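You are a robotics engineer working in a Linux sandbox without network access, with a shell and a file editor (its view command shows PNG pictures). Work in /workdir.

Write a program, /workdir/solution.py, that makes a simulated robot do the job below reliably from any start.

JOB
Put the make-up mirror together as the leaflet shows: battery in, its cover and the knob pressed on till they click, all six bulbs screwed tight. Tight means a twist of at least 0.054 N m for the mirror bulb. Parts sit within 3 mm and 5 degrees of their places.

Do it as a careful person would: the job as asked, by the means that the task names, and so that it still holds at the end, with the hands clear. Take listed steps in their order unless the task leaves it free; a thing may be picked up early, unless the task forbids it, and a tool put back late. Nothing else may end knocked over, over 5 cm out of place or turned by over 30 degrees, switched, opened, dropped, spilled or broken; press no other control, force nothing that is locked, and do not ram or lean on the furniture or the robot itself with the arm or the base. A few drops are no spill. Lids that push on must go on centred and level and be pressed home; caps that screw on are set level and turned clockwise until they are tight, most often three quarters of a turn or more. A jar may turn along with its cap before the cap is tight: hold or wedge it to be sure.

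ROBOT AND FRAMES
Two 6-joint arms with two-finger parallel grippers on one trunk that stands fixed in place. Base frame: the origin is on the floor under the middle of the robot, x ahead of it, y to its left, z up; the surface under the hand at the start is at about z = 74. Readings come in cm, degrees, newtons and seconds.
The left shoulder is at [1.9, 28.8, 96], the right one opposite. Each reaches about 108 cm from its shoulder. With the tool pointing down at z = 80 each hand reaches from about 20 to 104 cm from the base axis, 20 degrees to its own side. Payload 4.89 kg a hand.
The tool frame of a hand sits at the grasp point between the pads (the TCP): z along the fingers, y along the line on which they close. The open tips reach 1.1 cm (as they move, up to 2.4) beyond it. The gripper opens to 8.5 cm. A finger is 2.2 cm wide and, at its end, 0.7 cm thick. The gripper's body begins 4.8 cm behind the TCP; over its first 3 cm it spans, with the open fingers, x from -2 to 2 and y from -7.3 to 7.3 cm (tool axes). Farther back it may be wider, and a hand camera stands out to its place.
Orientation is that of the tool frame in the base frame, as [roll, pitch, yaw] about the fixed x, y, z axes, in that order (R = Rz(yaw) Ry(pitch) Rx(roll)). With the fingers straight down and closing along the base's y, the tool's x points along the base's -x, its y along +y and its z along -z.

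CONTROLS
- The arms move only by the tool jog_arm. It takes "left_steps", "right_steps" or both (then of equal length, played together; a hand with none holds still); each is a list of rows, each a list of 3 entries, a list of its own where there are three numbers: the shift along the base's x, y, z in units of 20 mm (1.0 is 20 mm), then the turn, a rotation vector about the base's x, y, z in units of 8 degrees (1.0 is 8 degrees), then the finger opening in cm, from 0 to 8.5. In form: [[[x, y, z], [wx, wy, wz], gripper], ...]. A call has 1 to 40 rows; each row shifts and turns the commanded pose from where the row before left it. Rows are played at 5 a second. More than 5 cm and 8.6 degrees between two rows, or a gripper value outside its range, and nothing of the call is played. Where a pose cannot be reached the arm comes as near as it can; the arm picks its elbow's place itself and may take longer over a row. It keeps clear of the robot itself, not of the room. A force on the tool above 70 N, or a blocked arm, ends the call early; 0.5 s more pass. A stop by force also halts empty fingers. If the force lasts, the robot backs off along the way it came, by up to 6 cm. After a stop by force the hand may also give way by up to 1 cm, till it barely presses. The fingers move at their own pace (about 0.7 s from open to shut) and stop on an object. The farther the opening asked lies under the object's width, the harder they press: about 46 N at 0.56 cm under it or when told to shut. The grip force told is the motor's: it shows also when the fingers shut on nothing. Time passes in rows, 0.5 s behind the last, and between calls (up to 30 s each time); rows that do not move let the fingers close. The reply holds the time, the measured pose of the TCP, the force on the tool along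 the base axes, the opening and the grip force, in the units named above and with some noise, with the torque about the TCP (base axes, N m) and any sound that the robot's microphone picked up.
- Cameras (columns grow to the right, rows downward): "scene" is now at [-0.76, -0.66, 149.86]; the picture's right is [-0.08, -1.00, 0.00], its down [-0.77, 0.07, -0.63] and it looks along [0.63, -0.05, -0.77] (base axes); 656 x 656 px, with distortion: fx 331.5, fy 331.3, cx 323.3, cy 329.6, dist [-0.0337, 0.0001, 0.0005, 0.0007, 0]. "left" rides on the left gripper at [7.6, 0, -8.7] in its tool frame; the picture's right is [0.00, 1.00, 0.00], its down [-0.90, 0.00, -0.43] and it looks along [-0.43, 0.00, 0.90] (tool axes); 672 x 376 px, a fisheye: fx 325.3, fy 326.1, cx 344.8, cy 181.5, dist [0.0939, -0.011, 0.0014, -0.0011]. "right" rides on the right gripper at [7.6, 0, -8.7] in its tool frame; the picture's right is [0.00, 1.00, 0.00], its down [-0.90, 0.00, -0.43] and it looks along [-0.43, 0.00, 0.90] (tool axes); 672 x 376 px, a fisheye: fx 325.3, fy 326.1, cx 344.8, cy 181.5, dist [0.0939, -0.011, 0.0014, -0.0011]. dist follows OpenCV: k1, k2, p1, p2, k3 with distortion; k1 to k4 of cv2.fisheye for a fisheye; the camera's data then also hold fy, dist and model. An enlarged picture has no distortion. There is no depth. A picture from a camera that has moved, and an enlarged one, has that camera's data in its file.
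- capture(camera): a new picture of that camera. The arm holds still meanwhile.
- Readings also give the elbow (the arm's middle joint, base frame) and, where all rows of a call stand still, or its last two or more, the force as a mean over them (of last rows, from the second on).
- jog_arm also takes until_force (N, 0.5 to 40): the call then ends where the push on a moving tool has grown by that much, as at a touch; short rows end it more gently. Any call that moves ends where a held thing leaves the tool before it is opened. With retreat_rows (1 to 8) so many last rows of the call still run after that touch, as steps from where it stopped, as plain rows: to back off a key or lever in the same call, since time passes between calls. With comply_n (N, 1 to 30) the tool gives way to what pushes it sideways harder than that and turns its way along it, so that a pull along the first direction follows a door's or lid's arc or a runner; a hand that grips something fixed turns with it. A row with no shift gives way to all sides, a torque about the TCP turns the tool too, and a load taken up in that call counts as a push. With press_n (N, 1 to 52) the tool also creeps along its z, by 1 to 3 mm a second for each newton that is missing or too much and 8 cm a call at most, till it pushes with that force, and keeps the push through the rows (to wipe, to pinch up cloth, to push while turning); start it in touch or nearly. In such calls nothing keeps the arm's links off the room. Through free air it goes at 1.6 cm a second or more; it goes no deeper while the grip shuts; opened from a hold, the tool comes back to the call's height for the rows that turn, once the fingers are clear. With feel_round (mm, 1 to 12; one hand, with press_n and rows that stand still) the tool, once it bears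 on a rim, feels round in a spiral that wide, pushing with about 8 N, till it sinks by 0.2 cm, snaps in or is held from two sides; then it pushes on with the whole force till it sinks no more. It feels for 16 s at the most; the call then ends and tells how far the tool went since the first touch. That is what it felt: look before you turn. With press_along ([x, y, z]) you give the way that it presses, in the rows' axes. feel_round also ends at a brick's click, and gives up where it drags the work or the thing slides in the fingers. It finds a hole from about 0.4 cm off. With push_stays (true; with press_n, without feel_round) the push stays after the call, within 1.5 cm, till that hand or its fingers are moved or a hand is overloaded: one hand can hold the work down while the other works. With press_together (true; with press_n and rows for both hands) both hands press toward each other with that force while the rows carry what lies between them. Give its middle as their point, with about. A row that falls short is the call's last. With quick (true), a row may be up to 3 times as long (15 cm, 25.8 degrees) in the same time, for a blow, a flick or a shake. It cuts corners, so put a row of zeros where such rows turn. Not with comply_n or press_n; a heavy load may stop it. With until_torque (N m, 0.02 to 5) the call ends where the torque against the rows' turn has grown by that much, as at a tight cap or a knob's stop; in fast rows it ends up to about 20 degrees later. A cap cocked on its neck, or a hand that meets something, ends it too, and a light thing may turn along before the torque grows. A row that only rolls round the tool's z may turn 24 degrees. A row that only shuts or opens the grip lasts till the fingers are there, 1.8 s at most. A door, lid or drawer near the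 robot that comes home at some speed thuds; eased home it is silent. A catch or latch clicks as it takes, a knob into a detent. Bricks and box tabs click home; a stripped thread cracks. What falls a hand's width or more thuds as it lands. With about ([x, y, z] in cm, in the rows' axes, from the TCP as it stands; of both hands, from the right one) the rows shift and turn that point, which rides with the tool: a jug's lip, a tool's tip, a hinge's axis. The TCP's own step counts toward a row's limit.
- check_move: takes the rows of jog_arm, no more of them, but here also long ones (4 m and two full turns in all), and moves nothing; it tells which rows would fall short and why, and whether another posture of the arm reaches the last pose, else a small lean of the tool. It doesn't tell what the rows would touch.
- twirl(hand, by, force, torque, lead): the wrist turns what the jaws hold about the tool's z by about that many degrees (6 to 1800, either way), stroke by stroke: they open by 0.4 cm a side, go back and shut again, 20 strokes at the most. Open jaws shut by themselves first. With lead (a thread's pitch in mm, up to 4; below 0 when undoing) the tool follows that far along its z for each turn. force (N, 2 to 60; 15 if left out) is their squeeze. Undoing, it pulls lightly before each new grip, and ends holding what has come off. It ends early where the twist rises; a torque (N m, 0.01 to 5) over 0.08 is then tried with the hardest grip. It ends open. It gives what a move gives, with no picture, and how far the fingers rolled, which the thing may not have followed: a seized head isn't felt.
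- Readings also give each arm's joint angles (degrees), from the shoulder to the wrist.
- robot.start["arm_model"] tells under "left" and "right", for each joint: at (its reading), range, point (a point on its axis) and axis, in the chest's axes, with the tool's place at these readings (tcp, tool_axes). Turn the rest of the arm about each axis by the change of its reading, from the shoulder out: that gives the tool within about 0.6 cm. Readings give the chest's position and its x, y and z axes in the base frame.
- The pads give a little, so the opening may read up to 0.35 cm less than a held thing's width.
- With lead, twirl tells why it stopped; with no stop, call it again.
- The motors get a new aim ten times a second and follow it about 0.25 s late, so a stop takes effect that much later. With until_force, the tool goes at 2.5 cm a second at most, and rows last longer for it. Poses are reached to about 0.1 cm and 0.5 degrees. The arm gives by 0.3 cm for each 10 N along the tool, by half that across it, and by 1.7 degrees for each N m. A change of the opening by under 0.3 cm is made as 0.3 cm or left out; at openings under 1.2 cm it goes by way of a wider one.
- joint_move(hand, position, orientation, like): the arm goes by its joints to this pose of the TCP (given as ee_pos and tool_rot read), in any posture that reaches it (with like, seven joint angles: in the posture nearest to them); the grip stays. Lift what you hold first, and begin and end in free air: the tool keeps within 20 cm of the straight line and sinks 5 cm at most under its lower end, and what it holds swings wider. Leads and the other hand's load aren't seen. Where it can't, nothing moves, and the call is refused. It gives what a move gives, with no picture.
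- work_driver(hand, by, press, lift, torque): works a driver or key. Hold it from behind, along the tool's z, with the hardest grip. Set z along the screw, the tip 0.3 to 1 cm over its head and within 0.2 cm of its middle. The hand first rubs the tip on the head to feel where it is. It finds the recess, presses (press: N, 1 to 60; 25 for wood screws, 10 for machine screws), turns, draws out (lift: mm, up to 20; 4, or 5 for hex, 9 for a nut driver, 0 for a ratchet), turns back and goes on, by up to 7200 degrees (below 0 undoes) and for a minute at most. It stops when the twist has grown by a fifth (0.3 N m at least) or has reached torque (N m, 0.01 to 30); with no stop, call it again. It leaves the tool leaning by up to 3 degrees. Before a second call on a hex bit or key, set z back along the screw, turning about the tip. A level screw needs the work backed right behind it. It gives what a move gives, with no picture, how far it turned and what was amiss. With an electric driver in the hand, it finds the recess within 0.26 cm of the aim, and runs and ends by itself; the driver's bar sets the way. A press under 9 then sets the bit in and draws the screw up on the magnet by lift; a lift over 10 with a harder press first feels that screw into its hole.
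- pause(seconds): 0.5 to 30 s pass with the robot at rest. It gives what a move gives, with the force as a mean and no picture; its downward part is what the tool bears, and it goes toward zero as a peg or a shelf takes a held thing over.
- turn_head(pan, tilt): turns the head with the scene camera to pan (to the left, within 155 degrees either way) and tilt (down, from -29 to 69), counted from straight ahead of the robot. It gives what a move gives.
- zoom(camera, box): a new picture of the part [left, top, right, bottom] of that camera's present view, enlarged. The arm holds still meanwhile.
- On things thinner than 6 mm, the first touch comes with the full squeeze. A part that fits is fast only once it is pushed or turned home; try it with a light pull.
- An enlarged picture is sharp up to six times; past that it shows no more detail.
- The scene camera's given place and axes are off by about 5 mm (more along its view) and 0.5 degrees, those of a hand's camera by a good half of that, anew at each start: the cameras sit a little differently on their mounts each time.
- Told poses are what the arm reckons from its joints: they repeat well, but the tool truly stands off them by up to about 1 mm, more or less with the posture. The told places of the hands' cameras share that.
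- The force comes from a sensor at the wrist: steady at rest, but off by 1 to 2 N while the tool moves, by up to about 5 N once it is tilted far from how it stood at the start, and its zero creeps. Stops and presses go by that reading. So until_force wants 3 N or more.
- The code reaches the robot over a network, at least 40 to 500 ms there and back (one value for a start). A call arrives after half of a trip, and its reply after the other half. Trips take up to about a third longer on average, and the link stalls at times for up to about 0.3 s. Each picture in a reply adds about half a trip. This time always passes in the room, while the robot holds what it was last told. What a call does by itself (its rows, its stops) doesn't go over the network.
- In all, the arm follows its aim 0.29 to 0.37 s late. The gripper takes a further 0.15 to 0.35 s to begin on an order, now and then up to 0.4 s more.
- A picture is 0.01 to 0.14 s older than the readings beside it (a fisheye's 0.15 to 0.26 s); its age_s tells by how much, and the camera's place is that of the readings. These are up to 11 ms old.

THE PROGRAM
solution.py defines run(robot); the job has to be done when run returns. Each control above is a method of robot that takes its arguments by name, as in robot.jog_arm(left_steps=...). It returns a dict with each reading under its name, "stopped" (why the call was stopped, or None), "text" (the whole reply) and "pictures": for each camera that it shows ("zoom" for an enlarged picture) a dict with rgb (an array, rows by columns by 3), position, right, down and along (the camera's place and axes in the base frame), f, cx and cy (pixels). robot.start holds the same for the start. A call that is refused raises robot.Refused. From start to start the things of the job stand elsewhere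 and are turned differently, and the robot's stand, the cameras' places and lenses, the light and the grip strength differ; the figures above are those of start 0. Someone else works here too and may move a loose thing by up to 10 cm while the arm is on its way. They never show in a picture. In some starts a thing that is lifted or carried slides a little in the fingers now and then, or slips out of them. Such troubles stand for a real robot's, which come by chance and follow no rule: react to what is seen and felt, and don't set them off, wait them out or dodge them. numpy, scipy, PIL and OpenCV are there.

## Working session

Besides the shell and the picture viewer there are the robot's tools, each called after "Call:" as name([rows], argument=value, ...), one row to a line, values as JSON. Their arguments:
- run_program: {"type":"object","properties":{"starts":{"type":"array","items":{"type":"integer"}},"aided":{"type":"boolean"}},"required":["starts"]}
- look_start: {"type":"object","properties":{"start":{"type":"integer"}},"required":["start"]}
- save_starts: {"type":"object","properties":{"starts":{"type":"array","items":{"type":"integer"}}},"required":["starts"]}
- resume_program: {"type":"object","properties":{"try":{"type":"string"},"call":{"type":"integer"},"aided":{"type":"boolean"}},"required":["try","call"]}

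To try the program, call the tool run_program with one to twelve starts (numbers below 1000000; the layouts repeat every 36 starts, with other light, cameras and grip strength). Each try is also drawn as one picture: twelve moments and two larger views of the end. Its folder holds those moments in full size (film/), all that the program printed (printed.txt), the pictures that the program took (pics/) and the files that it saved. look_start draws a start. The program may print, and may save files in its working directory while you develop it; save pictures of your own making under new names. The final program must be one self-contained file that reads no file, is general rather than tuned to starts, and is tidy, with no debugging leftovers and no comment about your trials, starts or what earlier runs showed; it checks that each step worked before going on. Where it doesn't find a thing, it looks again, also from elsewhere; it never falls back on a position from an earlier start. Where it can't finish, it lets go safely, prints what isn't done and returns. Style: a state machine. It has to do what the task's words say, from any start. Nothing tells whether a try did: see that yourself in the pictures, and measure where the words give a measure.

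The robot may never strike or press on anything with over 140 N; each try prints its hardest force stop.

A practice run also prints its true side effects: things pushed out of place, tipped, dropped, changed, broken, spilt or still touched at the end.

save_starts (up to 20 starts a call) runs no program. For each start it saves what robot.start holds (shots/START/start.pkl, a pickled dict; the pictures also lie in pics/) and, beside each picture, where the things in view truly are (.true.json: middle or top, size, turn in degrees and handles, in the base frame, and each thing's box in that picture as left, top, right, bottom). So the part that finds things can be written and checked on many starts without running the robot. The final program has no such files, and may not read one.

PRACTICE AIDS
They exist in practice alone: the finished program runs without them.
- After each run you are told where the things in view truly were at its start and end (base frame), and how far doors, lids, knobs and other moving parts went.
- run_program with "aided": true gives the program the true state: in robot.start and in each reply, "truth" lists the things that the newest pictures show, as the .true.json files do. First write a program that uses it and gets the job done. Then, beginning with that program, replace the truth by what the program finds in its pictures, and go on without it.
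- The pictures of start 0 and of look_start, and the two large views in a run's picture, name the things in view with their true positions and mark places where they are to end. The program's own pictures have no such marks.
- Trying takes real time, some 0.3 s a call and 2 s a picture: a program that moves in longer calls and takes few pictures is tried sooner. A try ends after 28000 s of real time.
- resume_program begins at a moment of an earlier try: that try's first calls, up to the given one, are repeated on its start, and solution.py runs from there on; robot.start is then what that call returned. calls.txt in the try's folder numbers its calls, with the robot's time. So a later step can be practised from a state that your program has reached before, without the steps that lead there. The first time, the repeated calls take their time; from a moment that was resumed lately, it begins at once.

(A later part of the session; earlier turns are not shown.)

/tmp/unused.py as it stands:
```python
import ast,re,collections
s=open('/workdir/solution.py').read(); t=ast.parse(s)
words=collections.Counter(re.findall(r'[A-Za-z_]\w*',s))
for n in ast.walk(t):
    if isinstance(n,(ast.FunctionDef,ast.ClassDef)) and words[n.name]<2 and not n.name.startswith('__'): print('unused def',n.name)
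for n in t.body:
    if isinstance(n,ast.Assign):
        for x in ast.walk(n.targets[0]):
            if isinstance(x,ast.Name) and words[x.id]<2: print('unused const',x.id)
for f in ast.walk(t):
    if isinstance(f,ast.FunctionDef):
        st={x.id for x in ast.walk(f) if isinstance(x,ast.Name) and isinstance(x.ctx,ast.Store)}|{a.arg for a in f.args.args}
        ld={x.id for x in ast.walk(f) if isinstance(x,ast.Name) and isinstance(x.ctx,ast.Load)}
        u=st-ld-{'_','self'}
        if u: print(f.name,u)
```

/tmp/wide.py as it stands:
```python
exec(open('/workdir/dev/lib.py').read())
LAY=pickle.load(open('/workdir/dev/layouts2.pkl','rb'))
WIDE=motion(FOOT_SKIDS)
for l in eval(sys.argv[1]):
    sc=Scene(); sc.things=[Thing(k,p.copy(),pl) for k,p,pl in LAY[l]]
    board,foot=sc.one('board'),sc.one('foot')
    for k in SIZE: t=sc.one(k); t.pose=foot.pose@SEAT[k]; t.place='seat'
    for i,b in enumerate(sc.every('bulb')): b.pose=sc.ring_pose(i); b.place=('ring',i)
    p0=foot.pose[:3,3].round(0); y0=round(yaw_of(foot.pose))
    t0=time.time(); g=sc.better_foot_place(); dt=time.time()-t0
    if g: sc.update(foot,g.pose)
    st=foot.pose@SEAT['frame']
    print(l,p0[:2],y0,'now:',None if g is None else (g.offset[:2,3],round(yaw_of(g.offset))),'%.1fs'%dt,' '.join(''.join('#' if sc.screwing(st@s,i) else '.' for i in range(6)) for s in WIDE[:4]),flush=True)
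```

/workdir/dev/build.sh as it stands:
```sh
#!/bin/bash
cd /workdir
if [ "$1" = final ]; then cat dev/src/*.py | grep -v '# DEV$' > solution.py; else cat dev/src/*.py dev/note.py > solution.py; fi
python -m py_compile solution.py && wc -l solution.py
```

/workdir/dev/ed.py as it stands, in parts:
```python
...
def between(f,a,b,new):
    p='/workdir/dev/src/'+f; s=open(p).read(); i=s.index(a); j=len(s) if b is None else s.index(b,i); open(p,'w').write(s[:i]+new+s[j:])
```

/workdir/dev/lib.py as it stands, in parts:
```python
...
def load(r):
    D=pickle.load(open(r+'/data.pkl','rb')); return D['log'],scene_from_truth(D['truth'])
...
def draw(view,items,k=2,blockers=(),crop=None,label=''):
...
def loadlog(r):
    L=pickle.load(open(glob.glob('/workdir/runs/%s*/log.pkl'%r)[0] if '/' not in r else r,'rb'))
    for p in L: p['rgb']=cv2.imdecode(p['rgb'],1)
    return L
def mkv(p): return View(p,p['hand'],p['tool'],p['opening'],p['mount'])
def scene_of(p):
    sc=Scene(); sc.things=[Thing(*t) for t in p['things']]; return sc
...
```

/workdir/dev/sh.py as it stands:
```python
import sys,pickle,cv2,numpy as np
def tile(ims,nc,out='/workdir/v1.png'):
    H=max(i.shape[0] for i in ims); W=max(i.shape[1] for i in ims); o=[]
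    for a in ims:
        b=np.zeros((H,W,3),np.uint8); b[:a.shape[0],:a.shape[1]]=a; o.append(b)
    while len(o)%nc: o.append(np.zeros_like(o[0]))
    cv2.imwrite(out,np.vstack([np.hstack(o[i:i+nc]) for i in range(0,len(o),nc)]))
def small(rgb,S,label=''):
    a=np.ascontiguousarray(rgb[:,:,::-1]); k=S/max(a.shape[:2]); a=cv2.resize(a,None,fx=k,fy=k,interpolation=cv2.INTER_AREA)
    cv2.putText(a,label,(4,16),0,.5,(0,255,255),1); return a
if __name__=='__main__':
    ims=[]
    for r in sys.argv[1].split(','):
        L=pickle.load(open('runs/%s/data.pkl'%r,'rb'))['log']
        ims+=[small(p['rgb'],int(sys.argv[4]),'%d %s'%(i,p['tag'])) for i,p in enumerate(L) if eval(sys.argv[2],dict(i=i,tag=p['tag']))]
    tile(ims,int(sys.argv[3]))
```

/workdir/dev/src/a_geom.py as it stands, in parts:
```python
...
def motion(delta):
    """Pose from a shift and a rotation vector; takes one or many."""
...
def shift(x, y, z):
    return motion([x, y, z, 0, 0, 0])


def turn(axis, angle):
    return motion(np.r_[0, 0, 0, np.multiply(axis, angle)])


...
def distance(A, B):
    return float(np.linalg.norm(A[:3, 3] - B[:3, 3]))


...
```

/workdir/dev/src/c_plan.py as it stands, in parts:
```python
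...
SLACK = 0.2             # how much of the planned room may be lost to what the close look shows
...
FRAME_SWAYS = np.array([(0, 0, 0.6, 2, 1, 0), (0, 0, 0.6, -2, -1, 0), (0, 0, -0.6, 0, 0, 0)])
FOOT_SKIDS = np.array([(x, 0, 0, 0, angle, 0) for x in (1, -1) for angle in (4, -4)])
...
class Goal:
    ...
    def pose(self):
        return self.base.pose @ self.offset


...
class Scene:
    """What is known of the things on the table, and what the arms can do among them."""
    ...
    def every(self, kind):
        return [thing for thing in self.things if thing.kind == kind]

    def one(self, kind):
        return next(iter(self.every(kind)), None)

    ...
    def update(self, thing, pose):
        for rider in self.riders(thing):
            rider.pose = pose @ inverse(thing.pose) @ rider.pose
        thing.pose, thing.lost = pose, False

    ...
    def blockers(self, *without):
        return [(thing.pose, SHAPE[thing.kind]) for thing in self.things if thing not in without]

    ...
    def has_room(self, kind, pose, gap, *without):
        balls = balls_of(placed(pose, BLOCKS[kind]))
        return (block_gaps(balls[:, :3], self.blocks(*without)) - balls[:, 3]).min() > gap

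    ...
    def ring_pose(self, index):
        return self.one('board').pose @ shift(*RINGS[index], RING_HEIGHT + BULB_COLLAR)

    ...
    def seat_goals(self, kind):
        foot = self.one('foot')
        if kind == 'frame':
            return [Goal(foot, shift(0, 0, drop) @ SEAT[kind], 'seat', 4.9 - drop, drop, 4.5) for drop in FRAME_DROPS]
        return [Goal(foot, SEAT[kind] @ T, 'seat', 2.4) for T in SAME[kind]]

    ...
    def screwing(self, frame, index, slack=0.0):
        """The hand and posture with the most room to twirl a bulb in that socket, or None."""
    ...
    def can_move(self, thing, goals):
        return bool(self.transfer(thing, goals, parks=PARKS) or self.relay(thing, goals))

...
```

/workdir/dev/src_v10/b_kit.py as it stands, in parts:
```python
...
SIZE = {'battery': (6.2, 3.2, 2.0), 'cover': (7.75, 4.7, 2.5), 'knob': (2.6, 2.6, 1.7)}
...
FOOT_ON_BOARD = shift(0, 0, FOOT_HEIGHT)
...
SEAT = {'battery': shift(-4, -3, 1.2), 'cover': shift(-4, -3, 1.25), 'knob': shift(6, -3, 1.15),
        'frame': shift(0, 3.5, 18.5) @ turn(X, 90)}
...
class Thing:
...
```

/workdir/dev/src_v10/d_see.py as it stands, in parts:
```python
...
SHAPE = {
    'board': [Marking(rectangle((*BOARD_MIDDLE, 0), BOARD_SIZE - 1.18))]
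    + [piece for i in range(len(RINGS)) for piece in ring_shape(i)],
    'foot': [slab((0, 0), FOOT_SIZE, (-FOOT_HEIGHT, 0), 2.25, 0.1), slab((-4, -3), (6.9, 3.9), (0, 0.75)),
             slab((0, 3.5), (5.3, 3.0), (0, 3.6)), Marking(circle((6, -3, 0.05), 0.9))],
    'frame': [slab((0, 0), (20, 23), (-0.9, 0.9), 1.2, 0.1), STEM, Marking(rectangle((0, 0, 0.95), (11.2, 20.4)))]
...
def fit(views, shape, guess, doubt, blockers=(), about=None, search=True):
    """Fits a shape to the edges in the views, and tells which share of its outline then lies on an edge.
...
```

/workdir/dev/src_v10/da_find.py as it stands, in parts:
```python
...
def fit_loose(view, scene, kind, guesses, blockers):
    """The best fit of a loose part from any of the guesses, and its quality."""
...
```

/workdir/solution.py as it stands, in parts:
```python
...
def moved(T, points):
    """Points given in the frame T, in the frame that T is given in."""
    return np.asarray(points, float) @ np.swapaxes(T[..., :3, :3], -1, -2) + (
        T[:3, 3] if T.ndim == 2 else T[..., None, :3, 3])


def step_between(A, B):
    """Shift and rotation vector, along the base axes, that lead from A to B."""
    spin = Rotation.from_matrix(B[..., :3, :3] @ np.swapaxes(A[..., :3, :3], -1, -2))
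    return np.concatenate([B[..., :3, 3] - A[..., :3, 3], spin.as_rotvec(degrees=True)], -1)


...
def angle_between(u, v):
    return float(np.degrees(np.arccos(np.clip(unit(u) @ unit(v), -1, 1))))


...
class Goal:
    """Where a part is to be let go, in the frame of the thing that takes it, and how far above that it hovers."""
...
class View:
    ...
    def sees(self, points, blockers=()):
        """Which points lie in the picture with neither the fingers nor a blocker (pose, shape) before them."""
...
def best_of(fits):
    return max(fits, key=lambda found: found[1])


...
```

```bash
cd /workdir; cat > /tmp/cov.py <<'E'
exec(open('/workdir/dev/lib.py').read())
LAY=pickle.load(open('/workdir/dev/layouts2.pkl','rb'))
for l,(x,y,a) in eval(sys.argv[1]):
    sc=Scene(); sc.things=[Thing(k,p.copy(),pl) for k,p,pl in LAY[l]]
    board,foot=sc.one('board'),sc.one('foot')
    for k in SIZE: t=sc.one(k); t.pose=foot.pose@SEAT[k]; t.place='seat'
    for i,b in enumerate(sc.every('bulb')): b.pose=sc.ring_pose(i); b.place=('ring',i)
    sc.update(foot,board.pose@FOOT_ON_BOARD@shift(x,y,0)@turn(Z,a))
    st=foot.pose@SEAT['frame']
    f=lambda S:' '.join(''.join('#' if sc.screwing(st@s,i) else 'o' if sc.screwing(st@s,i,SLACK) else '.' for i in range(6)) for s in motion(S))
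    print(l,(x,y,a),sc.has_room('foot',shift(0,0,.8)@foot.pose,.2,foot),sc.can_move(sc.one('frame'),sc.seat_goals('frame')),'sways',f(FRAME_SWAYS),'skids',f(FOOT_SKIDS),flush=True)
E
(python /tmp/cov.py "[(6,(2,3.7,0)),(24,(2,3.7,0)),(6,(3,3,0)),(6,(1.5,1.5,10)),(35,(0,0,-24)),(35,(-.5,-1.2,-24)),(13,(-.5,-1.2,-24)),(35,(0,-1,-25))]" > /tmp/g1.txt & python /tmp/cov.py "[(33,(-1,0,-27)),(33,(-1,0.6,-27)),(33,(-.5,0.6,-27)),(33,(-1,1.2,-27)),(33,(0,0,-27)),(33,(0,4.2,10)),(33,(0,4.6,10))]" > /tmp/g2.txt; wait); cat /tmp/g1.txt /tmp/g2.txt
```

```text
6 (2, 3.7, 0) True True sways ###### ###### ###### skids ###### ###### ###### .#####
24 (2, 3.7, 0) True True sways ###### ###### ###### skids ###### ###### ###### .#####
6 (3, 3, 0) True True sways ###### ###### ###### skids ###### ###### ###### .#####
6 (1.5, 1.5, 10) True False sways .##### ###### ###### skids ###### ###### ###### ######
35 (0, 0, -24) True True sways ###### ###### ###### skids o#o#o# ###### o#o#o# ######
35 (-0.5, -1.2, -24) True True sways ###### ###### ###### skids ###### ###### ###### ######
13 (-0.5, -1.2, -24) True True sways ###### ###### ###### skids ###### ###### ###### ######
35 (0, -1, -25) True True sways ###### ###### ###### skids ###### ###### ###### ######
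33 (-1, 0, -27) True True sways ###### ###### ###### skids o.o.o# ###### o#o#o# ######
33 (-1, 0.6, -27) True True sways ###### ###### o#o#o# skids o.o#o# ###### o#o#o# ######
33 (-0.5, 0.6, -27) True True sways ###### ###### o#o#o# skids o.o#o# ###### o#o#o# ######
33 (-1, 1.2, -27) True True sways ###### ###### o#o#o# skids o.o#o# ###### oooooo ######
33 (0, 0, -27) True True sways #.#### ###### ###### skids o.o.o# ###### o.o#o# ######
33 (0, 4.2, 10) True True sways ..#### o.#o## o##### skids .##### #.#### .##### #.#o##
33 (0, 4.6, 10) True True sways .##### #.#### ###### skids o##### #.#### .##### #.####
```

```bash
cd /workdir; cat > /tmp/e2.py <<'E'
exec(open('/workdir/dev/ed.py').read())
between('c_plan.py','FOOT_SHIFTS =','FOOT_ASIDE',"""FOOT_SHIFTS = [(0.5, 3), (0, 4.2), (2, 3.7), (-2, 3.7), (3.5, 2.3), (4.2, 0), (-4.2, 0), (0, -4.2), (0, 2), (0, 0),
               (-1, 0), (-0.5, -1.2)]
""")
E
python /tmp/e2.py
(python /tmp/wide.py "[6,11,13,14,17,22,9]" > /tmp/g1.txt & python /tmp/wide.py "[23,24,28,32,33,35,2]" > /tmp/g2.txt; wait); cat /tmp/g1.txt /tmp/g2.txt
```

```text
6 [44. 18.] -90 now: (array([0. , 4.2]), 10) 7.8s ###### ###### ###### ######
11 [54. 53.] -90 now: (array([0.5, 3. ]), 0) 1.4s ###### ###### ###### ######
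13 [49. 58.] -90 now: (array([-0.5, -1.2]), -24) 5.1s ###### ###### ###### ######
14 [50. 58.] -90 now: (array([0. , 4.2]), 10) 3.8s ###### ###### ###### ######
17 [44. 18.] -90 now: (array([0. , 4.2]), 10) 9.9s ###### ###### ###### ######
22 [49. 58.] -90 now: (array([-0.5, -1.2]), -24) 4.0s ###### ###### ###### ######
9 [54. 18.] -90 now: None 2.7s ###### ###### ###### ######
23 [49. 58.] -90 now: (array([-0.5, -1.2]), -24) 3.5s ###### ###### ###### ######
24 [45. 18.] -90 now: (array([0. , 4.2]), 10) 7.9s ###### ###### ###### ######
28 [44. 18.] -90 now: (array([0. , 4.2]), 10) 13.4s ###### ###### ###### ######
32 [50. 58.] -90 now: (array([-0.5, -1.2]), -24) 5.3s ###### ###### ###### ######
33 [50. 53.] -90 now: (array([-1.,  0.]), -27) 7.4s .....# ###### .#.#.# ######
35 [50. 58.] -90 now: (array([-0.5, -1.2]), -24) 5.2s ###### ###### ###### ######
2 [49. 13.] -90 now: None 2.7s ###### ###### ###### ######
```

```bash
cd /workdir; (python dev/mock.py 0.0 "[6,11,13,17,22,33,69]" > /tmp/g1.txt 2>&1 & python dev/mock.py 0.0 "[24,28,32,35,14,105,2]" > /tmp/g2.txt 2>&1; wait); cat /tmp/g1.txt /tmp/g2.txt
dev/build.sh; cat >> solution.py <<'E'
_bfp = Scene.better_foot_place
def _forced(self):
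    board, foot = self.one('board'), self.one('foot')
    if board.pose[1, 3] < 56: return _bfp(self)
    goal = Goal(board, FOOT_ON_BOARD @ turn(Z, -20))
    return goal if abs(step_between(foot.pose, goal.pose)[5]) > 2 else None
Scene.better_foot_place = _forced
E
```

```text
OK   6 6 cpu 36 moves 17 foot [4. 0. 9.]
OK   11 11 cpu 24 moves 19 foot [ 3. -1. -0.]
OK   13 13 cpu 46 moves 18 foot [ -1.   1. -24.]
OK   17 17 cpu 28 moves 18 foot [ 5.  0. 11.]
OK   22 22 cpu 51 moves 20 foot [ -1.   1. -25.]
OK   33 33 cpu 53 moves 19 foot [  0.   1. -27.]
OK   69 33 cpu 54 moves 19 foot [  0.   1. -27.]
OK   24 24 cpu 39 moves 20 foot [ 4. -0.  9.]
OK   28 28 cpu 36 moves 20 foot [ 4. -0. 10.]
       stand_bulbs: the bulb lies differently from what was planned for
OK   32 32 cpu 51 moves 18 foot [ -1.   0. -24.]
OK   35 35 cpu 49 moves 19 foot [ -1.   0. -23.]
OK   14 14 cpu 52 moves 19 foot [ -1.   0. -25.]
OK   105 33 cpu 53 moves 19 foot [ -0.   1. -28.]
OK   2 2 cpu 24 moves 19 foot [ 0.  0. -0.]
2497 solution.py
```

Call:
run_program(starts=[3023,114,177,119])

```text
start 3023: the program ran to its end; ended at 1817 s after 625 calls; force stops 0; side effects: none; picture: runs/047_start3023/film.png
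truly, at the start (base frame, cm): mirror battery middle [34.2, 43.8, 75.8], turned -56.0 degrees; mirror frame middle [45.0, 82.5, 78.7], turned -90.0 degrees; battery cover middle [31.1, 29.7, 76.0], turned 10.0 degrees; dimmer knob middle [41.6, 39.0, 75.6], turned 35.0 degrees; mirror bulb middle [35.5, 64.3, 76.5], turned 30.0 degrees; mirror bulb middle [65.5, 22.3, 75.7], turned -41.0 degrees; mirror bulb middle [32.1, 15.9, 75.7], turned 34.0 degrees; mirror bulb middle [62.5, 54.7, 75.7], turned -73.0 degrees; mirror bulb middle [47.4, 24.1, 76.5], turned 138.0 degrees; mirror bulb middle [53.7, 25.5, 76.6], turned -124.0 degrees; mirror foot middle [49.5, 58.0, 77.4], turned -90.0 degrees; mirror parts board middle [45.5, 59.0, 76.0], turned -90.0 degrees
truly, at the end (base frame, cm): mirror frame middle [51.9, 57.1, 91.4], turned -110.0 degrees; battery cover middle [48.0, 62.7, 77.7], turned 70.0 degrees; dimmer knob middle [44.6, 53.3, 77.5], turned 25.0 degrees; mirror bulb middle [46.3, 51.0, 94.8], turned -108.0 degrees; mirror bulb middle [46.1, 51.1, 102.6], turned -112.0 degrees; mirror bulb middle [51.2, 65.4, 102.6], turned -107.0 degrees; mirror bulb middle [51.6, 65.2, 87.0], turned -109.0 degrees; mirror bulb middle [46.5, 50.9, 87.0], turned -88.0 degrees; mirror bulb middle [51.4, 65.3, 94.8], turned -108.0 degrees
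insert_battery: the battery is no longer held
insert_battery: the battery lies differently from what was planned for
The mirror is put together.

start 114: the program ran to its end; ended at 1783 s after 645 calls; force stops 0; side effects: none; picture: runs/047_start114/film.png
truly, at the start (base frame, cm): mirror battery middle [32.5, 4.6, 75.8], turned -80.0 degrees; mirror frame middle [40.0, 42.5, 78.7], turned -90.0 degrees; battery cover middle [26.4, -8.4, 76.0], turned -177.0 degrees; dimmer knob middle [29.9, 36.4, 75.6], turned -20.0 degrees; mirror bulb middle [26.7, 10.0, 76.5], turned 62.0 degrees; mirror bulb middle [48.6, -5.8, 76.5], turned -7.0 degrees; mirror bulb middle [39.8, -6.0, 76.5], turned 27.0 degrees; mirror bulb middle [53.5, 3.5, 76.5], turned -13.0 degrees; mirror bulb middle [30.7, -25.9, 75.7], turned 46.0 degrees; mirror bulb middle [58.2, -17.0, 75.7], turned 56.0 degrees; mirror leaflet middle [68.6, 13.4, 87.3], turned -88.0 degrees; mirror foot middle [44.5, 18.0, 77.4], turned -90.0 degrees; mirror parts board middle [40.5, 19.0, 76.0], turned -90.0 degrees
truly, at the end (base frame, cm): mirror frame middle [51.3, 18.6, 91.4], turned -80.0 degrees; battery cover middle [45.1, 21.5, 77.7], turned -80.0 degrees; dimmer knob middle [46.9, 11.6, 77.5], turned -39.0 degrees; mirror bulb middle [49.5, 10.5, 94.8], turned -76.0 degrees; mirror bulb middle [46.6, 25.4, 102.6], turned -79.0 degrees; mirror bulb middle [49.7, 10.6, 87.0], turned 99.0 degrees; mirror bulb middle [49.4, 10.5, 102.6], turned -75.0 degrees; mirror bulb middle [46.9, 25.5, 87.0], turned -77.0 degrees; mirror bulb middle [46.8, 25.5, 94.8], turned 101.0 degrees
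stand_bulbs: the bulb lies differently from what was planned for
stand_bulbs: the bulb lies differently from what was planned for
stand_bulbs: the bulb lies differently from what was planned for
stand_bulbs: the bulb lies differently from what was planned for
The mirror is put together.

start 177: the program ran to its end; ended at 1756 s after 594 calls; force stops 0; side effects: none; picture: runs/047_start177/film.png
truly, at the start (base frame, cm): mirror battery middle [35.4, 31.1, 75.8], turned -114.0 degrees; mirror frame middle [45.0, 77.5, 78.7], turned -90.0 degrees; battery cover middle [33.2, 16.4, 75.8], turned 37.0 degrees; dimmer knob middle [39.6, 54.8, 75.6], turned -120.0 degrees; mirror bulb middle [49.3, 39.4, 76.5], turned 128.0 degrees; mirror bulb middle [56.4, 26.3, 76.5], turned -87.0 degrees; mirror bulb middle [43.7, 16.3, 75.7], turned 121.0 degrees; mirror bulb middle [60.7, 48.5, 76.5], turned 153.0 degrees; mirror bulb middle [63.0, 25.1, 75.7], turned 91.0 degrees; mirror bulb middle [41.4, 24.9, 76.5], turned 50.0 degrees; mirror foot middle [49.5, 53.0, 77.4], turned -90.0 degrees; mirror parts board middle [45.5, 54.0, 76.0], turned -90.0 degrees; mirror leaflet middle [75.8, 52.0, 87.3], turned -91.0 degrees
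truly, at the end (base frame, cm): mirror frame middle [51.7, 52.8, 91.4], turned -117.0 degrees; battery cover middle [48.5, 59.0, 77.7], turned 63.0 degrees; dimmer knob middle [44.0, 50.0, 77.5], turned -157.0 degrees; mirror bulb middle [45.4, 47.5, 94.8], turned 58.0 degrees; mirror bulb middle [52.2, 61.1, 94.8], turned -114.0 degrees; mirror bulb middle [52.4, 61.0, 87.0], turned -113.0 degrees; mirror bulb middle [45.3, 47.5, 102.6], turned -96.0 degrees; mirror bulb middle [52.1, 61.1, 102.6], turned 63.0 degrees; mirror bulb middle [45.6, 47.4, 87.0], turned 61.0 degrees
stand_bulbs: the bulb lies differently from what was planned for
The mirror is put together.

start 119: the program ran to its end; ended at 1790 s after 648 calls; force stops 0; side effects: none; picture: runs/047_start119/film.png
truly, at the start (base frame, cm): mirror battery middle [35.5, 55.6, 75.8], turned -134.0 degrees; mirror frame middle [50.0, 77.5, 78.7], turned -90.0 degrees; battery cover middle [38.3, 17.2, 75.9], turned -28.0 degrees; dimmer knob middle [43.6, 52.4, 75.6], turned -132.0 degrees; mirror bulb middle [46.8, 36.6, 76.5], turned 14.0 degrees; mirror bulb middle [46.6, 19.7, 76.5], turned -92.0 degrees; mirror bulb middle [56.5, 22.4, 76.5], turned 141.0 degrees; mirror bulb middle [65.0, 47.7, 76.5], turned -39.0 degrees; mirror bulb middle [56.0, 28.3, 76.5], turned -72.0 degrees; mirror bulb middle [44.0, 27.0, 76.5], turned -108.0 degrees; mirror parts board middle [50.5, 54.0, 76.0], turned -90.0 degrees; mirror foot middle [54.5, 53.0, 77.4], turned -90.0 degrees
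truly, at the end (base frame, cm): mirror frame middle [60.0, 52.6, 91.4], turned -90.0 degrees; battery cover middle [54.4, 56.6, 77.7], turned 90.0 degrees; dimmer knob middle [54.4, 46.6, 77.5], turned -141.0 degrees; mirror bulb middle [56.7, 45.0, 94.8], turned 90.0 degrees; mirror bulb middle [57.0, 45.0, 87.0], turned -87.0 degrees; mirror bulb middle [56.5, 60.2, 102.6], turned 94.0 degrees; mirror bulb middle [56.5, 45.0, 102.6], turned 88.0 degrees; mirror bulb middle [57.0, 60.2, 87.0], turned -86.0 degrees; mirror bulb middle [56.7, 60.2, 94.8], turned 60.0 degrees
The mirror is put together.
```

```bash
cd /workdir; for s in 3023 114 177 119; do echo == $s; grep -n "stopped\|strayed\|back out\|out of reach\|placed frame\|twirled\|take foot\|leant" runs/047_start$s/notes.txt | cut -c1-170; done; echo; grep -n "take \|again \|SETBACK" runs/047_start114/notes.txt | cut -c1-140 | sed -n 7,44p
```

```text
== 3023
63:141 c63 TEXT stopped in row 7 (left hand): the held thing left the tool; the commanded pose is now the measured one
64:143 c63 stopped stopped in row 7 (left hand): the held thing left the tool; the commanded pose is now the measured one
82:188 c82 TEXT stopped in row 15 (left hand): the force on the tool changed by as much as was asked; the commanded pose now lies on the row's line, as far along as the t
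95:224 c99 TEXT stopped in row 14 (left hand): the force on the tool changed by as much as was asked; the commanded pose now lies on the row's line, as far along as the t
100:239 c106 TEXT stopped in row 12 (left hand): the force on the tool changed by as much as was asked; the commanded pose now lies on the row's line, as far along as the
113:276 c122 TEXT stopped in row 14 (left hand): the force on the tool changed by as much as was asked; the commanded pose now lies on the row's line, as far along as the
118:289 c128 TEXT stopped in row 12 (left hand): the force on the tool changed by as much as was asked; the commanded pose now lies on the row's line, as far along as the
131:330 c145 TEXT stopped in row 13 (left hand): the force on the tool changed by as much as was asked; the commanded pose now lies on the row's line, as far along as the
156:416 c177 TEXT stopped in row 8 (left hand): the force on the tool changed by as much as was asked; the commanded pose now lies on the row's line, as far along as the 
158:418 c178 TEXT stopped in row 2 (left hand): it sank and bears again, or is held from two sides; the commanded pose is now the measured one
159:422 c178 stopped stopped in row 2 (left hand): it sank and bears again, or is held from two sides; the commanded pose is now the measured one
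183:493 c213 TEXT stopped in row 12 (left hand): the force on the tool changed by as much as was asked; the commanded pose now lies on the row's line, as far along as the
197:529 c230 TEXT stopped in row 13 (left hand): the force on the tool changed by as much as was asked; the commanded pose now lies on the row's line, as far along as the
204:548 c236 take foot left 0.04 0.00 1.00 -20.00 None
213:573 c249 TEXT stopped in row 13 (left hand): the force on the tool changed by as much as was asked; the commanded pose now lies on the row's line, as far along as the
227:618 c266 TEXT stopped in row 28 (left hand): the force on the tool changed by as much as was asked; the commanded pose now lies on the row's line, as far along as the
231:629 c269 placed frame 0.72 [-0.03 -0.11 -0.06] [-0.06 -0.13 -0.06 0.11 -0.11 0.06] #69
242:673 c286 TEXT stopped in row 10 (left hand): the force on the tool changed by as much as was asked; the commanded pose now lies on the row's line, as far along as the
258:818 c322 twirled 0 [120, 120, 120, 120, 120, (38, 'the twist at t'), (1, 'the twist at t')] 1.08 []
275:871 c344 TEXT stopped in row 8 (left hand): the force on the tool changed by as much as was asked; the commanded pose now lies on the row's line, as far along as the 
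277:875 c346 TEXT stopped in row 3 (left hand): the force on the tool changed by as much as was asked; the commanded pose now lies on the row's line, as far along as the 
299:1025 c387 twirled 1 [120, 120, 120, 120, 120, (38, 'the twist at t'), (0, 'the twist at t')] 1.08 []
337:1229 c452 twirled 2 [120, 120, 120, 120, 120, (38, 'the twist at t'), (0, 'the twist at t')] 1.08 []
354:1270 c469 TEXT stopped in row 10 (left hand): the force on the tool changed by as much as was asked; the commanded pose now lies on the row's line, as far along as th
373:1426 c510 twirled 3 [120, 120, 120, 120, 120, 120, (8, 'the twist at t'), (0, 'the twist at t')] 1.11 []
385:1448 c522 TEXT left hand out of reach, approached as far as the arm can: row 20 (row 20: the arm can't take that pose from this posture; short by 2.3 cm and 2.0 degre
386:1455 c522 stopped None
387:1455 c522 strayed [-62.90 16.00 91.60 -5.50 -0.90 74.20] [-7.20 39.50 86.50 -53.90 -90.10 7.90 -7.19 35.80 84.39 -59.70 -90.10 7.91 -36.45 23.93 78.33 -46.45 -41.71 2
409:1603 c561 twirled 4 [120, 120, 120, 120, 120, (38, 'the twist at t'), (0, 'the twist at t')] 1.08 []
426:1655 c583 TEXT stopped in row 11 (left hand): the force on the tool changed by as much as was asked; the commanded pose now lies on the row's line, as far along as th
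443:1800 c618 twirled 5 [120, 120, 120, 120, 120, (76, 'the twist at t'), (0, 'the twist at t')] 1.10 []
== 114
59:131 c66 TEXT stopped in row 14 (left hand): the force on the tool changed by as much as was asked; the commanded pose now lies on the row's line, as far along as the t
64:143 c72 TEXT stopped in row 12 (left hand): the force on the tool changed by as much as was asked; the commanded pose now lies on the row's line, as far along as the t
79:201 c98 TEXT stopped in row 12 (right hand): the force on the tool changed by as much as was asked; the commanded pose now lies on the row's line, as far along as the 
91:242 c114 TEXT stopped in row 13 (right hand): the force on the tool changed by as much as was asked; the commanded pose now lies on the row's line, as far along as the
104:283 c133 TEXT stopped in row 7 (left hand): the force on the tool changed by as much as was asked; the commanded pose now lies on the row's line, as far along as the 
106:286 c134 TEXT stopped in row 2 (left hand): it sank and bears again, or is held from two sides; the commanded pose is now the measured one
107:289 c134 stopped stopped in row 2 (left hand): it sank and bears again, or is held from two sides; the commanded pose is now the measured one
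120:322 c151 TEXT stopped in row 14 (left hand): the force on the tool changed by as much as was asked; the commanded pose now lies on the row's line, as far along as the
179:519 c222 take foot left 0.05 0.00 1.00 -20.00 None
188:556 c239 TEXT stopped in row 12 (left hand): the force on the tool changed by as much as was asked; the commanded pose now lies on the row's line, as far along as the
202:611 c260 TEXT stopped in row 26 (left hand): the force on the tool changed by as much as was asked; the commanded pose now lies on the row's line, as far along as the
206:622 c263 placed frame 0.71 [-0.00 0.07 -0.07] [-0.04 0.06 -0.07 0.04 -0.19 0.21] #61
217:668 c282 TEXT stopped in row 8 (left hand): the force on the tool changed by as much as was asked; the commanded pose now lies on the row's line, as far along as the 
233:806 c321 twirled 0 [120, 120, 120, 120, 120, (40, 'the twist at t'), (1, 'the twist at t')] 1.08 []
267:1006 c383 twirled 1 [120, 120, 120, 120, 120, 120, (79, 'the twist at t'), (1, 'the twist at t')] 1.15 []
284:1050 c405 TEXT stopped in row 11 (left hand): the force on the tool changed by as much as was asked; the commanded pose now lies on the row's line, as far along as th
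299:1184 c438 twirled 2 [120, 120, 120, 120, 120, (79, 'the twist at t'), (1, 'the twist at t')] 1.08 []
332:1367 c495 twirled 3 [120, 120, 120, 120, 120, 120, (1, 'the twist at t'), (1, 'the twist at t')] 1.09 []
370:1452 c545 TEXT stopped in row 11 (left hand): the force on the tool changed by as much as was asked; the commanded pose now lies on the row's line, as far along as th
388:1596 c585 twirled 4 [120, 120, 120, 120, 120, 120, (29, 'the twist at t'), (1, 'the twist at t')] 1.09 []
420:1769 c638 twirled 5 [120, 120, 120, 120, 120, (79, 'the twist at t'), (1, 'the twist at t')] 1.07 []
== 177
43:96 c46 TEXT stopped in row 6 (left hand): the force on the tool changed by as much as was asked; the commanded pose now lies on the row's line, as far along as the too
45:98 c47 TEXT stopped in row 2 (left hand): it sank and bears again, or is held from two sides; the commanded pose is now the measured one
46:102 c47 stopped stopped in row 2 (left hand): it sank and bears again, or is held from two sides; the commanded pose is now the measured one
59:136 c65 TEXT stopped in row 14 (left hand): the force on the tool changed by as much as was asked; the commanded pose now lies on the row's line, as far along as the t
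72:171 c79 TEXT stopped in row 14 (left hand): the force on the tool changed by as much as was asked; the commanded pose now lies on the row's line, as far along as the t
77:184 c85 TEXT stopped in row 12 (left hand): the force on the tool changed by as much as was asked; the commanded pose now lies on the row's line, as far along as the t
89:218 c102 TEXT stopped in row 14 (left hand): the force on the tool changed by as much as was asked; the commanded pose now lies on the row's line, as far along as the 
94:232 c109 TEXT stopped in row 12 (left hand): the force on the tool changed by as much as was asked; the commanded pose now lies on the row's line, as far along as the 
123:331 c150 TEXT stopped in row 7 (left hand): the force on the tool changed by as much as was asked; the commanded pose now lies on the row's line, as far along as the 
166:464 c203 TEXT stopped in row 11 (left hand): the force on the tool changed by as much as was asked; the commanded pose now lies on the row's line, as far along as the
177:504 c220 TEXT stopped in row 11 (right hand): the force on the tool changed by as much as was asked; the commanded pose now lies on the row's line, as far along as th
184:525 c227 take foot left 0.05 0.00 1.00 -20.00 None
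193:554 c241 TEXT stopped in row 12 (left hand): the force on the tool changed by as much as was asked; the commanded pose now lies on the row's line, as far along as the
207:604 c261 TEXT stopped in row 12 (left hand): the force on the tool changed by as much as was asked; the commanded pose now lies on the row's line, as far along as the
212:635 c266 placed frame 0.73 [0.00 -0.12 -0.03] [0.01 -0.08 -0.03 -0.20 0.03 0.26] #61
238:826 c319 twirled 0 [120, 120, 120, 120, 120, (39, 'the twist at t'), (1, 'the twist at t')] 1.08 []
255:876 c338 TEXT stopped in row 10 (left hand): the force on the tool changed by as much as was asked; the commanded pose now lies on the row's line, as far along as the
271:1016 c372 twirled 1 [120, 120, 120, 120, 120, (44, 'the twist at t'), (0, 'the twist at t')] 1.09 []
288:1055 c392 TEXT stopped in row 10 (left hand): the force on the tool changed by as much as was asked; the commanded pose now lies on the row's line, as far along as th
303:1185 c422 twirled 2 [120, 120, 120, 120, 120, (29, 'the twist at t'), (1, 'the twist at t')] 1.08 []
320:1234 c445 TEXT stopped in row 10 (left hand): the force on the tool changed by as much as was asked; the commanded pose now lies on the row's line, as far along as th
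336:1377 c476 twirled 3 [120, 120, 120, 120, 120, (77, 'the twist at t'), (8, 'the twist at t')] 1.11 []
353:1420 c495 TEXT stopped in row 11 (left hand): the force on the tool changed by as much as was asked; the commanded pose now lies on the row's line, as far along as th
368:1557 c530 twirled 4 [120, 120, 120, 120, 120, (39, 'the twist at t'), (0, 'the twist at t')] 1.08 []
385:1599 c551 TEXT stopped in row 10 (left hand): the force on the tool changed by as much as was asked; the commanded pose now lies on the row's line, as far along as th
401:1740 c587 twirled 5 [120, 120, 120, 120, 120, (77, 'the twist at t'), (0, 'the twist at t')] 1.11 []
== 119
49:113 c54 TEXT stopped in row 13 (left hand): the force on the tool changed by as much as was asked; the commanded pose now lies on the row's line, as far along as the t
77:196 c93 TEXT stopped in row 13 (left hand): the force on the tool changed by as much as was asked; the commanded pose now lies on the row's line, as far along as the t
82:209 c99 TEXT stopped in row 12 (left hand): the force on the tool changed by as much as was asked; the commanded pose now lies on the row's line, as far along as the t
93:241 c113 TEXT stopped in row 14 (left hand): the force on the tool changed by as much as was asked; the commanded pose now lies on the row's line, as far along as the 
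98:255 c119 TEXT stopped in row 12 (left hand): the force on the tool changed by as much as was asked; the commanded pose now lies on the row's line, as far along as the 
113:296 c136 TEXT stopped in row 7 (left hand): the force on the tool changed by as much as was asked; the commanded pose now lies on the row's line, as far along as the 
115:298 c137 TEXT stopped in row 2 (left hand): it sank and bears again, or is held from two sides; the commanded pose is now the measured one
116:304 c137 stopped stopped in row 2 (left hand): it sank and bears again, or is held from two sides; the commanded pose is now the measured one
132:340 c153 TEXT stopped in row 13 (left hand): the force on the tool changed by as much as was asked; the commanded pose now lies on the row's line, as far along as the
145:382 c169 TEXT stopped in row 8 (left hand): the force on the tool changed by as much as was asked; the commanded pose now lies on the row's line, as far along as the 
147:384 c170 TEXT stopped in row 2 (left hand): it sank and bears again, or is held from two sides; the commanded pose is now the measured one
148:387 c170 stopped stopped in row 2 (left hand): it sank and bears again, or is held from two sides; the commanded pose is now the measured one
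162:422 c190 TEXT stopped in row 12 (left hand): the force on the tool changed by as much as was asked; the commanded pose now lies on the row's line, as far along as the
184:499 c225 TEXT stopped in row 12 (left hand): the force on the tool changed by as much as was asked; the commanded pose now lies on the row's line, as far along as the
195:535 c240 TEXT stopped in row 8 (left hand): the force on the tool changed by as much as was asked; the commanded pose now lies on the row's line, as far along as the 
197:537 c241 TEXT stopped in row 2 (left hand): it sank and bears again, or is held from two sides; the commanded pose is now the measured one
198:542 c241 stopped stopped in row 2 (left hand): it sank and bears again, or is held from two sides; the commanded pose is now the measured one
205:557 c248 take foot left 0.03 0.00 1.00 -20.00 None
214:581 c261 TEXT stopped in row 13 (left hand): the force on the tool changed by as much as was asked; the commanded pose now lies on the row's line, as far along as the
228:638 c286 TEXT stopped in row 8 (left hand): the force on the tool changed by as much as was asked; the commanded pose now lies on the row's line, as far along as the 
230:640 c287 TEXT stopped in row 2 (left hand): it sank and bears again, or is held from two sides; the commanded pose is now the measured one
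231:648 c287 stopped stopped in row 2 (left hand): it sank and bears again, or is held from two sides; the commanded pose is now the measured one
235:655 c291 placed frame 0.76 [0.02 0.03 -0.09] [0.01 0.09 -0.09 -0.30 -0.02 0.25] #69
262:831 c341 twirled 0 [120, 120, 120, 120, 120, (39, 'the twist at t'), (1, 'the twist at t')] 1.08 []
300:1026 c408 twirled 1 [120, 120, 120, 120, 120, (40, 'the twist at t'), (1, 'the twist at t')] 1.08 []
333:1205 c463 twirled 2 [120, 120, 120, 120, 120, (39, 'the twist at t'), (1, 'the twist at t')] 1.08 []
372:1406 c527 twirled 3 [120, 120, 120, 120, 120, 120, (1, 'the twist at t'), (1, 'the twist at t')] 1.15 []
406:1592 c585 twirled 4 [120, 120, 120, 120, 120, (39, 'the twist at t'), (1, 'the twist at t')] 1.08 []
439:1773 c641 twirled 5 [120, 120, 120, 120, 120, (40, 'the twist at t'), (1, 'the twist at t')] 1.08 []

83:210 c102 take bulb right 0.43 0.05 1.00 -20.00 ('ring', 5)
85:223 c105 again bulb 0.65 [-0.17 -0.04 -0.06 -5.21 -1.54 3.00] #25
96:249 c117 take bulb left 0.65 0.05 1.00 -20.00 ('ring', 2)
98:264 c121 again bulb 0.74 [0.02 -0.03 -0.01 -0.19 -0.11 -0.19] #29
112:294 c138 take bulb left 0.72 0.40 1.00 -20.00 ('ring', 0)
114:301 c140 again bulb 0.75 [-0.11 0.07 0.09 1.05 -0.05 -1.05] #33
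125:330 c154 take bulb right 0.73 0.15 1.00 -20.00 ('ring', 3)
127:342 c157 again bulb 0.70 [-0.06 0.00 0.01 -1.06 -4.96 -0.27] #37
137:371 c171 take bulb left 5.17 2.90 1.00 -20.00 ('ring', 1)
139:384 c174 again bulb 0.62 [-0.16 -0.13 -0.01 -4.22 2.58 -0.99] #41
149:416 c189 take bulb right 5.63 3.40 1.00 -20.00 ('ring', 4)
151:430 c192 again bulb 0.58 [-0.15 -0.19 -0.06 -7.40 15.98 -173.86] #45
152:430 c192 SETBACK stand_bulbs the bulb lies differently from what was planned for
153:430 c192 take bulb left 5.67 3.40 1.00 -20.00 ('ring', 4)
155:443 c195 again bulb 0.73 [0.00 0.13 0.02 7.19 -10.13 175.65] #46
156:443 c195 SETBACK stand_bulbs the bulb lies differently from what was planned for
157:443 c195 take bulb right 5.94 3.40 1.00 -20.00 ('ring', 4)
159:456 c198 again bulb 0.55 [-0.05 -0.08 0.00 0.34 0.74 175.94] #47
160:456 c198 SETBACK stand_bulbs the bulb lies differently from what was planned for
161:456 c198 take bulb left 2.77 2.05 1.00 -20.00 None
163:470 c201 again bulb 0.70 [-0.04 0.04 0.05 0.07 -4.98 -176.49] #48
164:470 c201 SETBACK stand_bulbs the bulb lies differently from what was planned for
165:470 c201 take bulb right 2.56 1.20 1.00 -20.00 ('ring', 4)
167:482 c204 again bulb 0.70 [0.10 0.08 -0.12 1.59 -0.79 0.24] #49
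178:519 c222 find again foot 0.88 #53
179:519 c222 take foot left 0.05 0.00 1.00 -20.00 None
181:540 c226 again foot 0.86 [0.07 -0.06 0.00 0.00 0.00 0.11] #54
192:571 c244 find again foot 0.88 #57
193:571 c244 take frame left 1.96 0.00 -1.00 -20.00 seat
195:589 c248 again frame 0.86 [0.11 0.08 0.00 0.00 0.00 -0.06] #58
207:622 c263 take bulb left 0.00 0.00 1.00 -20.00 ('ring', 5)
209:637 c267 again bulb 0.83 [0.03 -0.08 0.01 0.16 -0.44 0.00] #62
240:810 c326 take bulb right 0.00 0.00 1.00 -20.00 ('ring', 4)
242:828 c330 again bulb 0.83 [-0.13 0.04 0.00 -0.35 0.17 0.00] #71
274:1010 c388 take bulb left 0.00 0.00 1.00 -20.00 ('ring', 3)
276:1025 c391 again bulb 0.84 [0.13 -0.01 0.00 0.12 0.04 0.00] #80
306:1188 c443 take bulb right 0.00 0.00 1.00 -20.00 ('ring', 2)
308:1203 c446 again bulb 0.83 [-0.13 0.09 0.00 -0.20 -0.03 -0.00] #89
```

```bash
cd /workdir; grep -n "def fit_loose" -A32 dev/src/da_find.py; cat > /tmp/flip.py <<'E'
exec(open('/workdir/dev/lib.py').read())
L=loadlog('047_start114'); ims=[]
for i in (45,46,47,48,49):
    p=L[i]; v=mkv(p); sc=scene_of(p); k,pose=p['items'][0]
    old=min(sc.every('bulb'),key=lambda b:distance(b.pose,pose)); bl=sc.blockers(old)
    print(i,'new axis',pose[:3,2],pose[:3,3],'old axis',old.pose[:3,2],'fit old %.2f'%fit([v],SHAPE['bulb'],old.pose,(.3,.3,.1,5,5,5),bl)[1],'fit new %.2f'%fit([v],SHAPE['bulb'],pose,(.3,.3,.1,5,5,5),bl)[1])
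    ims.append(cv2.resize(draw(v,[(SHAPE['bulb'],pose)],1,bl,label=str(i)),(330,330)))
cv2.imwrite('/tmp/o.png',np.hstack(ims))
E
python /tmp/flip.py
```

```text
181:def fit_loose(view, scene, kind, guesses, blockers):
182-    """The best fit of a loose part from any of the guesses, and its quality."""
183-    if kind != 'bulb':
184-        return best_of(fit_flat(view, scene, kind, guess, blockers) for guess in guesses)
185-
186-    def fit_bulb(guess):
187-        pose, quality = fit([view], SHAPE[kind], guess, (0.3, 0.3, 0.3, 8, 8, 8), blockers)
188-        neck_seen = view.sees(moved(pose, [(0, 0, -2.3), (0, 0, -3.5)]), [*blockers, (pose, SHAPE[kind][:1])])
189-        return pose, quality - 0.1 * (abs(pose[2, 2]) > 0.6) - 0.08 * (not neck_seen.any())
190-
191-    pose, quality = best_of(fit_bulb(guess) for guess in guesses)
192-    # The globe alone makes a fair fit, whichever way the thread points.
193-    headings = range(0, 360, 24) if 0.3 < quality < 0.64 else ()
194-    return best_of([(pose, quality)] + [fit_bulb(shift(*pose[:3, 3]) @ turn(Z, a) @ turn(X, 83)) for a in headings])
195-
196-
197-def fit_flat(view, scene, kind, guess, blockers):
198-    """Fits battery, cover or knob; one that seems to lie with a face on the ground is taken to do so exactly."""
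199-    tilt, spin = (10, 0) if kind == 'knob' and abs(guess[2, 2]) > 0.5 else (5, 5)
200-    pose, quality = fit([view], SHAPE[kind], guess, (0.3, 0.3, 0.3, tilt, tilt, spin), blockers)
201-
202-    def levelled(T):
203-        up = max(np.vstack([T[:3, :3].T, -T[:3, :3].T]), key=lambda axis: axis[2])
204-        way = turn(unit(np.cross(up, Z)), angle_between(up, Z)) @ shift(*-T[:3, 3]) @ T
205-        level = on_sight_line(view, T[:3, 3], scene.ground_under(T[:3, 3]) + lying(kind, way)[2, 3], way)
206-        return fit([view], SHAPE[kind], level, (0.15, 0.15, 0, 0, 0, spin / 2), blockers)
207-
208-    level, level_quality = best_of(levelled(T) for T in (guess, pose))
209-    if level_quality > quality - 0.04:
210-        pose, quality = level, level_quality
211-    elif pose[2, 3] < level[2, 3] - 0.25:       # it cannot lie below the ground
212-        pose = on_sight_line(view, pose[:3, 3], level[2, 3] - 0.1, pose)
213-    return right_way_up(view, kind, pose, blockers), quality
45 new axis [-0.52  0.84  0.13] [40.15 -6.82 76.54] old axis [ 0.44 -0.9  -0.07] fit old 0.61 fit new 0.66
46 new axis [ 0.46 -0.89 -0.01] [40.15 -6.69 76.57] old axis [-0.52  0.84  0.13] fit old 0.56 fit new 0.72
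47 new axis [-0.4   0.92 -0.01] [40.1  -6.78 76.57] old axis [ 0.46 -0.89 -0.01] fit old 0.55 fit new 0.63
48 new axis [ 0.45 -0.89  0.04] [40.07 -6.74 76.62] old axis [-0.4   0.92 -0.01] fit old 0.40 fit new 0.68
49 new axis [ 0.46 -0.89  0.02] [40.17 -6.66 76.5 ] old axis [ 0.45 -0.89  0.04] fit old 0.70 fit new 0.69
```

View /tmp/o.png

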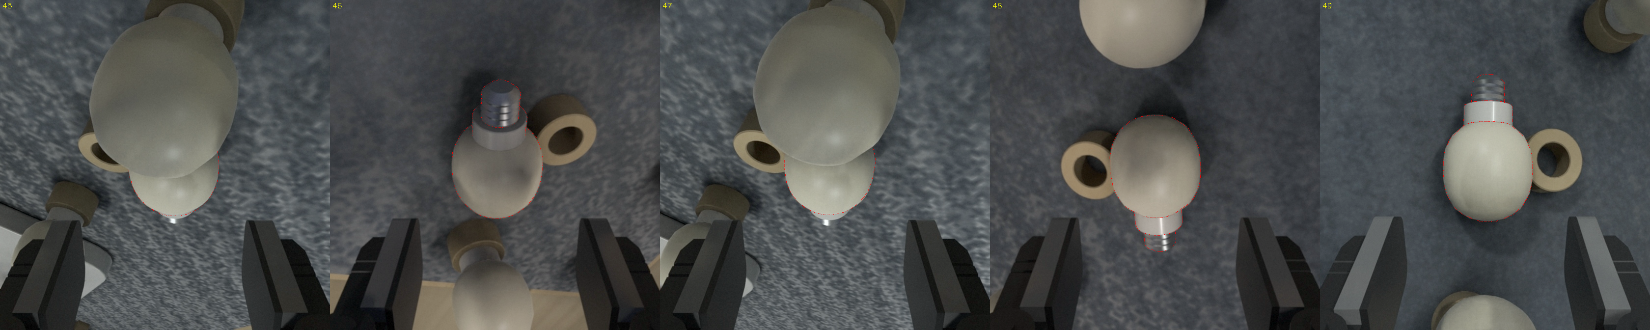

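```bash
cd /workdir; cat > /tmp/e3.py <<'E'
exec(open('/workdir/dev/ed.py').read())
between('da_find.py','    def fit_bulb(guess):','\n\ndef fit_flat','''    def shows_neck(pose):
        return view.sees(moved(pose, [(0, 0, -2.3), (0, 0, -3.5)]), [*blockers, (pose, SHAPE[kind][:1])]).any()

    def fit_bulb(guess):
        pose, quality = fit([view], SHAPE[kind], guess, (0.3, 0.3, 0.3, 8, 8, 8), blockers)
        return pose, quality - 0.1 * (abs(pose[2, 2]) > 0.6) - 0.08 * (not shows_neck(pose))

    pose, quality = best_of(fit_bulb(guess) for guess in guesses)
    # The globe alone makes a fair fit, whichever way the thread points; only a neck in view can tell.
    headings = range(0, 360, 24) if 0.3 < quality < 0.64 else ()
    turned = [fit_bulb(shift(*pose[:3, 3]) @ turn(Z, a) @ turn(X, 83)) for a in headings]
    return best_of([(pose, quality)] + [other for other in turned if shows_neck(other[0]) or shows_neck(pose)])
''')
E
python /tmp/e3.py; cat > /tmp/flip2.py <<'E'
exec(open('/workdir/dev/lib.py').read())
n=0
for r in sys.argv[1:]:
    for i,p in enumerate(loadlog(r)):
        if not p['tag'].startswith('again bulb') or float(p['tag'].split()[2])>0.735: continue
        v=mkv(p); sc=scene_of(p); k,pose=p['items'][0]
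        old=min(sc.every('bulb'),key=lambda b:distance(b.pose,pose))
        if old.place: continue
        new,q=fit_loose(v,sc,'bulb',[old.pose],sc.blockers(old)); n+=1
        if angle_between(new[:3,2],pose[:3,2])>8 or angle_between(old.pose[:3,2],pose[:3,2])>25: print(r,i,'then',p['tag'].split()[2],'turned',round(angle_between(old.pose[:3,2],pose[:3,2])),'now %.2f'%q,'turned',round(angle_between(old.pose[:3,2],new[:3,2])),flush=True)
print(n,'checked')
E
(timeout 100 python /tmp/flip2.py 047_start114 047_start177 047_start119 046_start3017 044_start107 > /tmp/g1.txt 2>&1 & timeout 100 python /tmp/flip2.py 047_start3023 044_start126 044_start130 044_start134 044_start139 044_start141 > /tmp/g2.txt 2>&1; wait); cat /tmp/g1.txt /tmp/g2.txt
dev/build.sh final; awk 'length>120' solution.py; python /tmp/unused.py; grep -n "note\|DEV\|truth\|_forced\|open(" solution.py
```

```text
047_start114 45 then 0.58 turned 173 now 0.53 turned 5
047_start114 46 then 0.73 turned 172 now 0.72 turned 172
047_start114 47 then 0.55 turned 176 now 0.47 turned 6
047_start114 48 then 0.70 turned 176 now 0.68 turned 176
27 checked
34 checked
2414 solution.py
hides {'eye'}
```

```bash
cd /workdir; grep -n "^GOOD_FIT" solution.py; cp -r dev/src dev/src_v11; cp solution.py dev/final_v5.py; python dev/mock.py 0.0 "[24]"; cmp solution.py dev/final_v5.py && echo same
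```

```text
1267:GOOD_FIT = 0.45
OK   24 24 cpu 34 moves 20 foot [ 4. -0.  9.]
same
```

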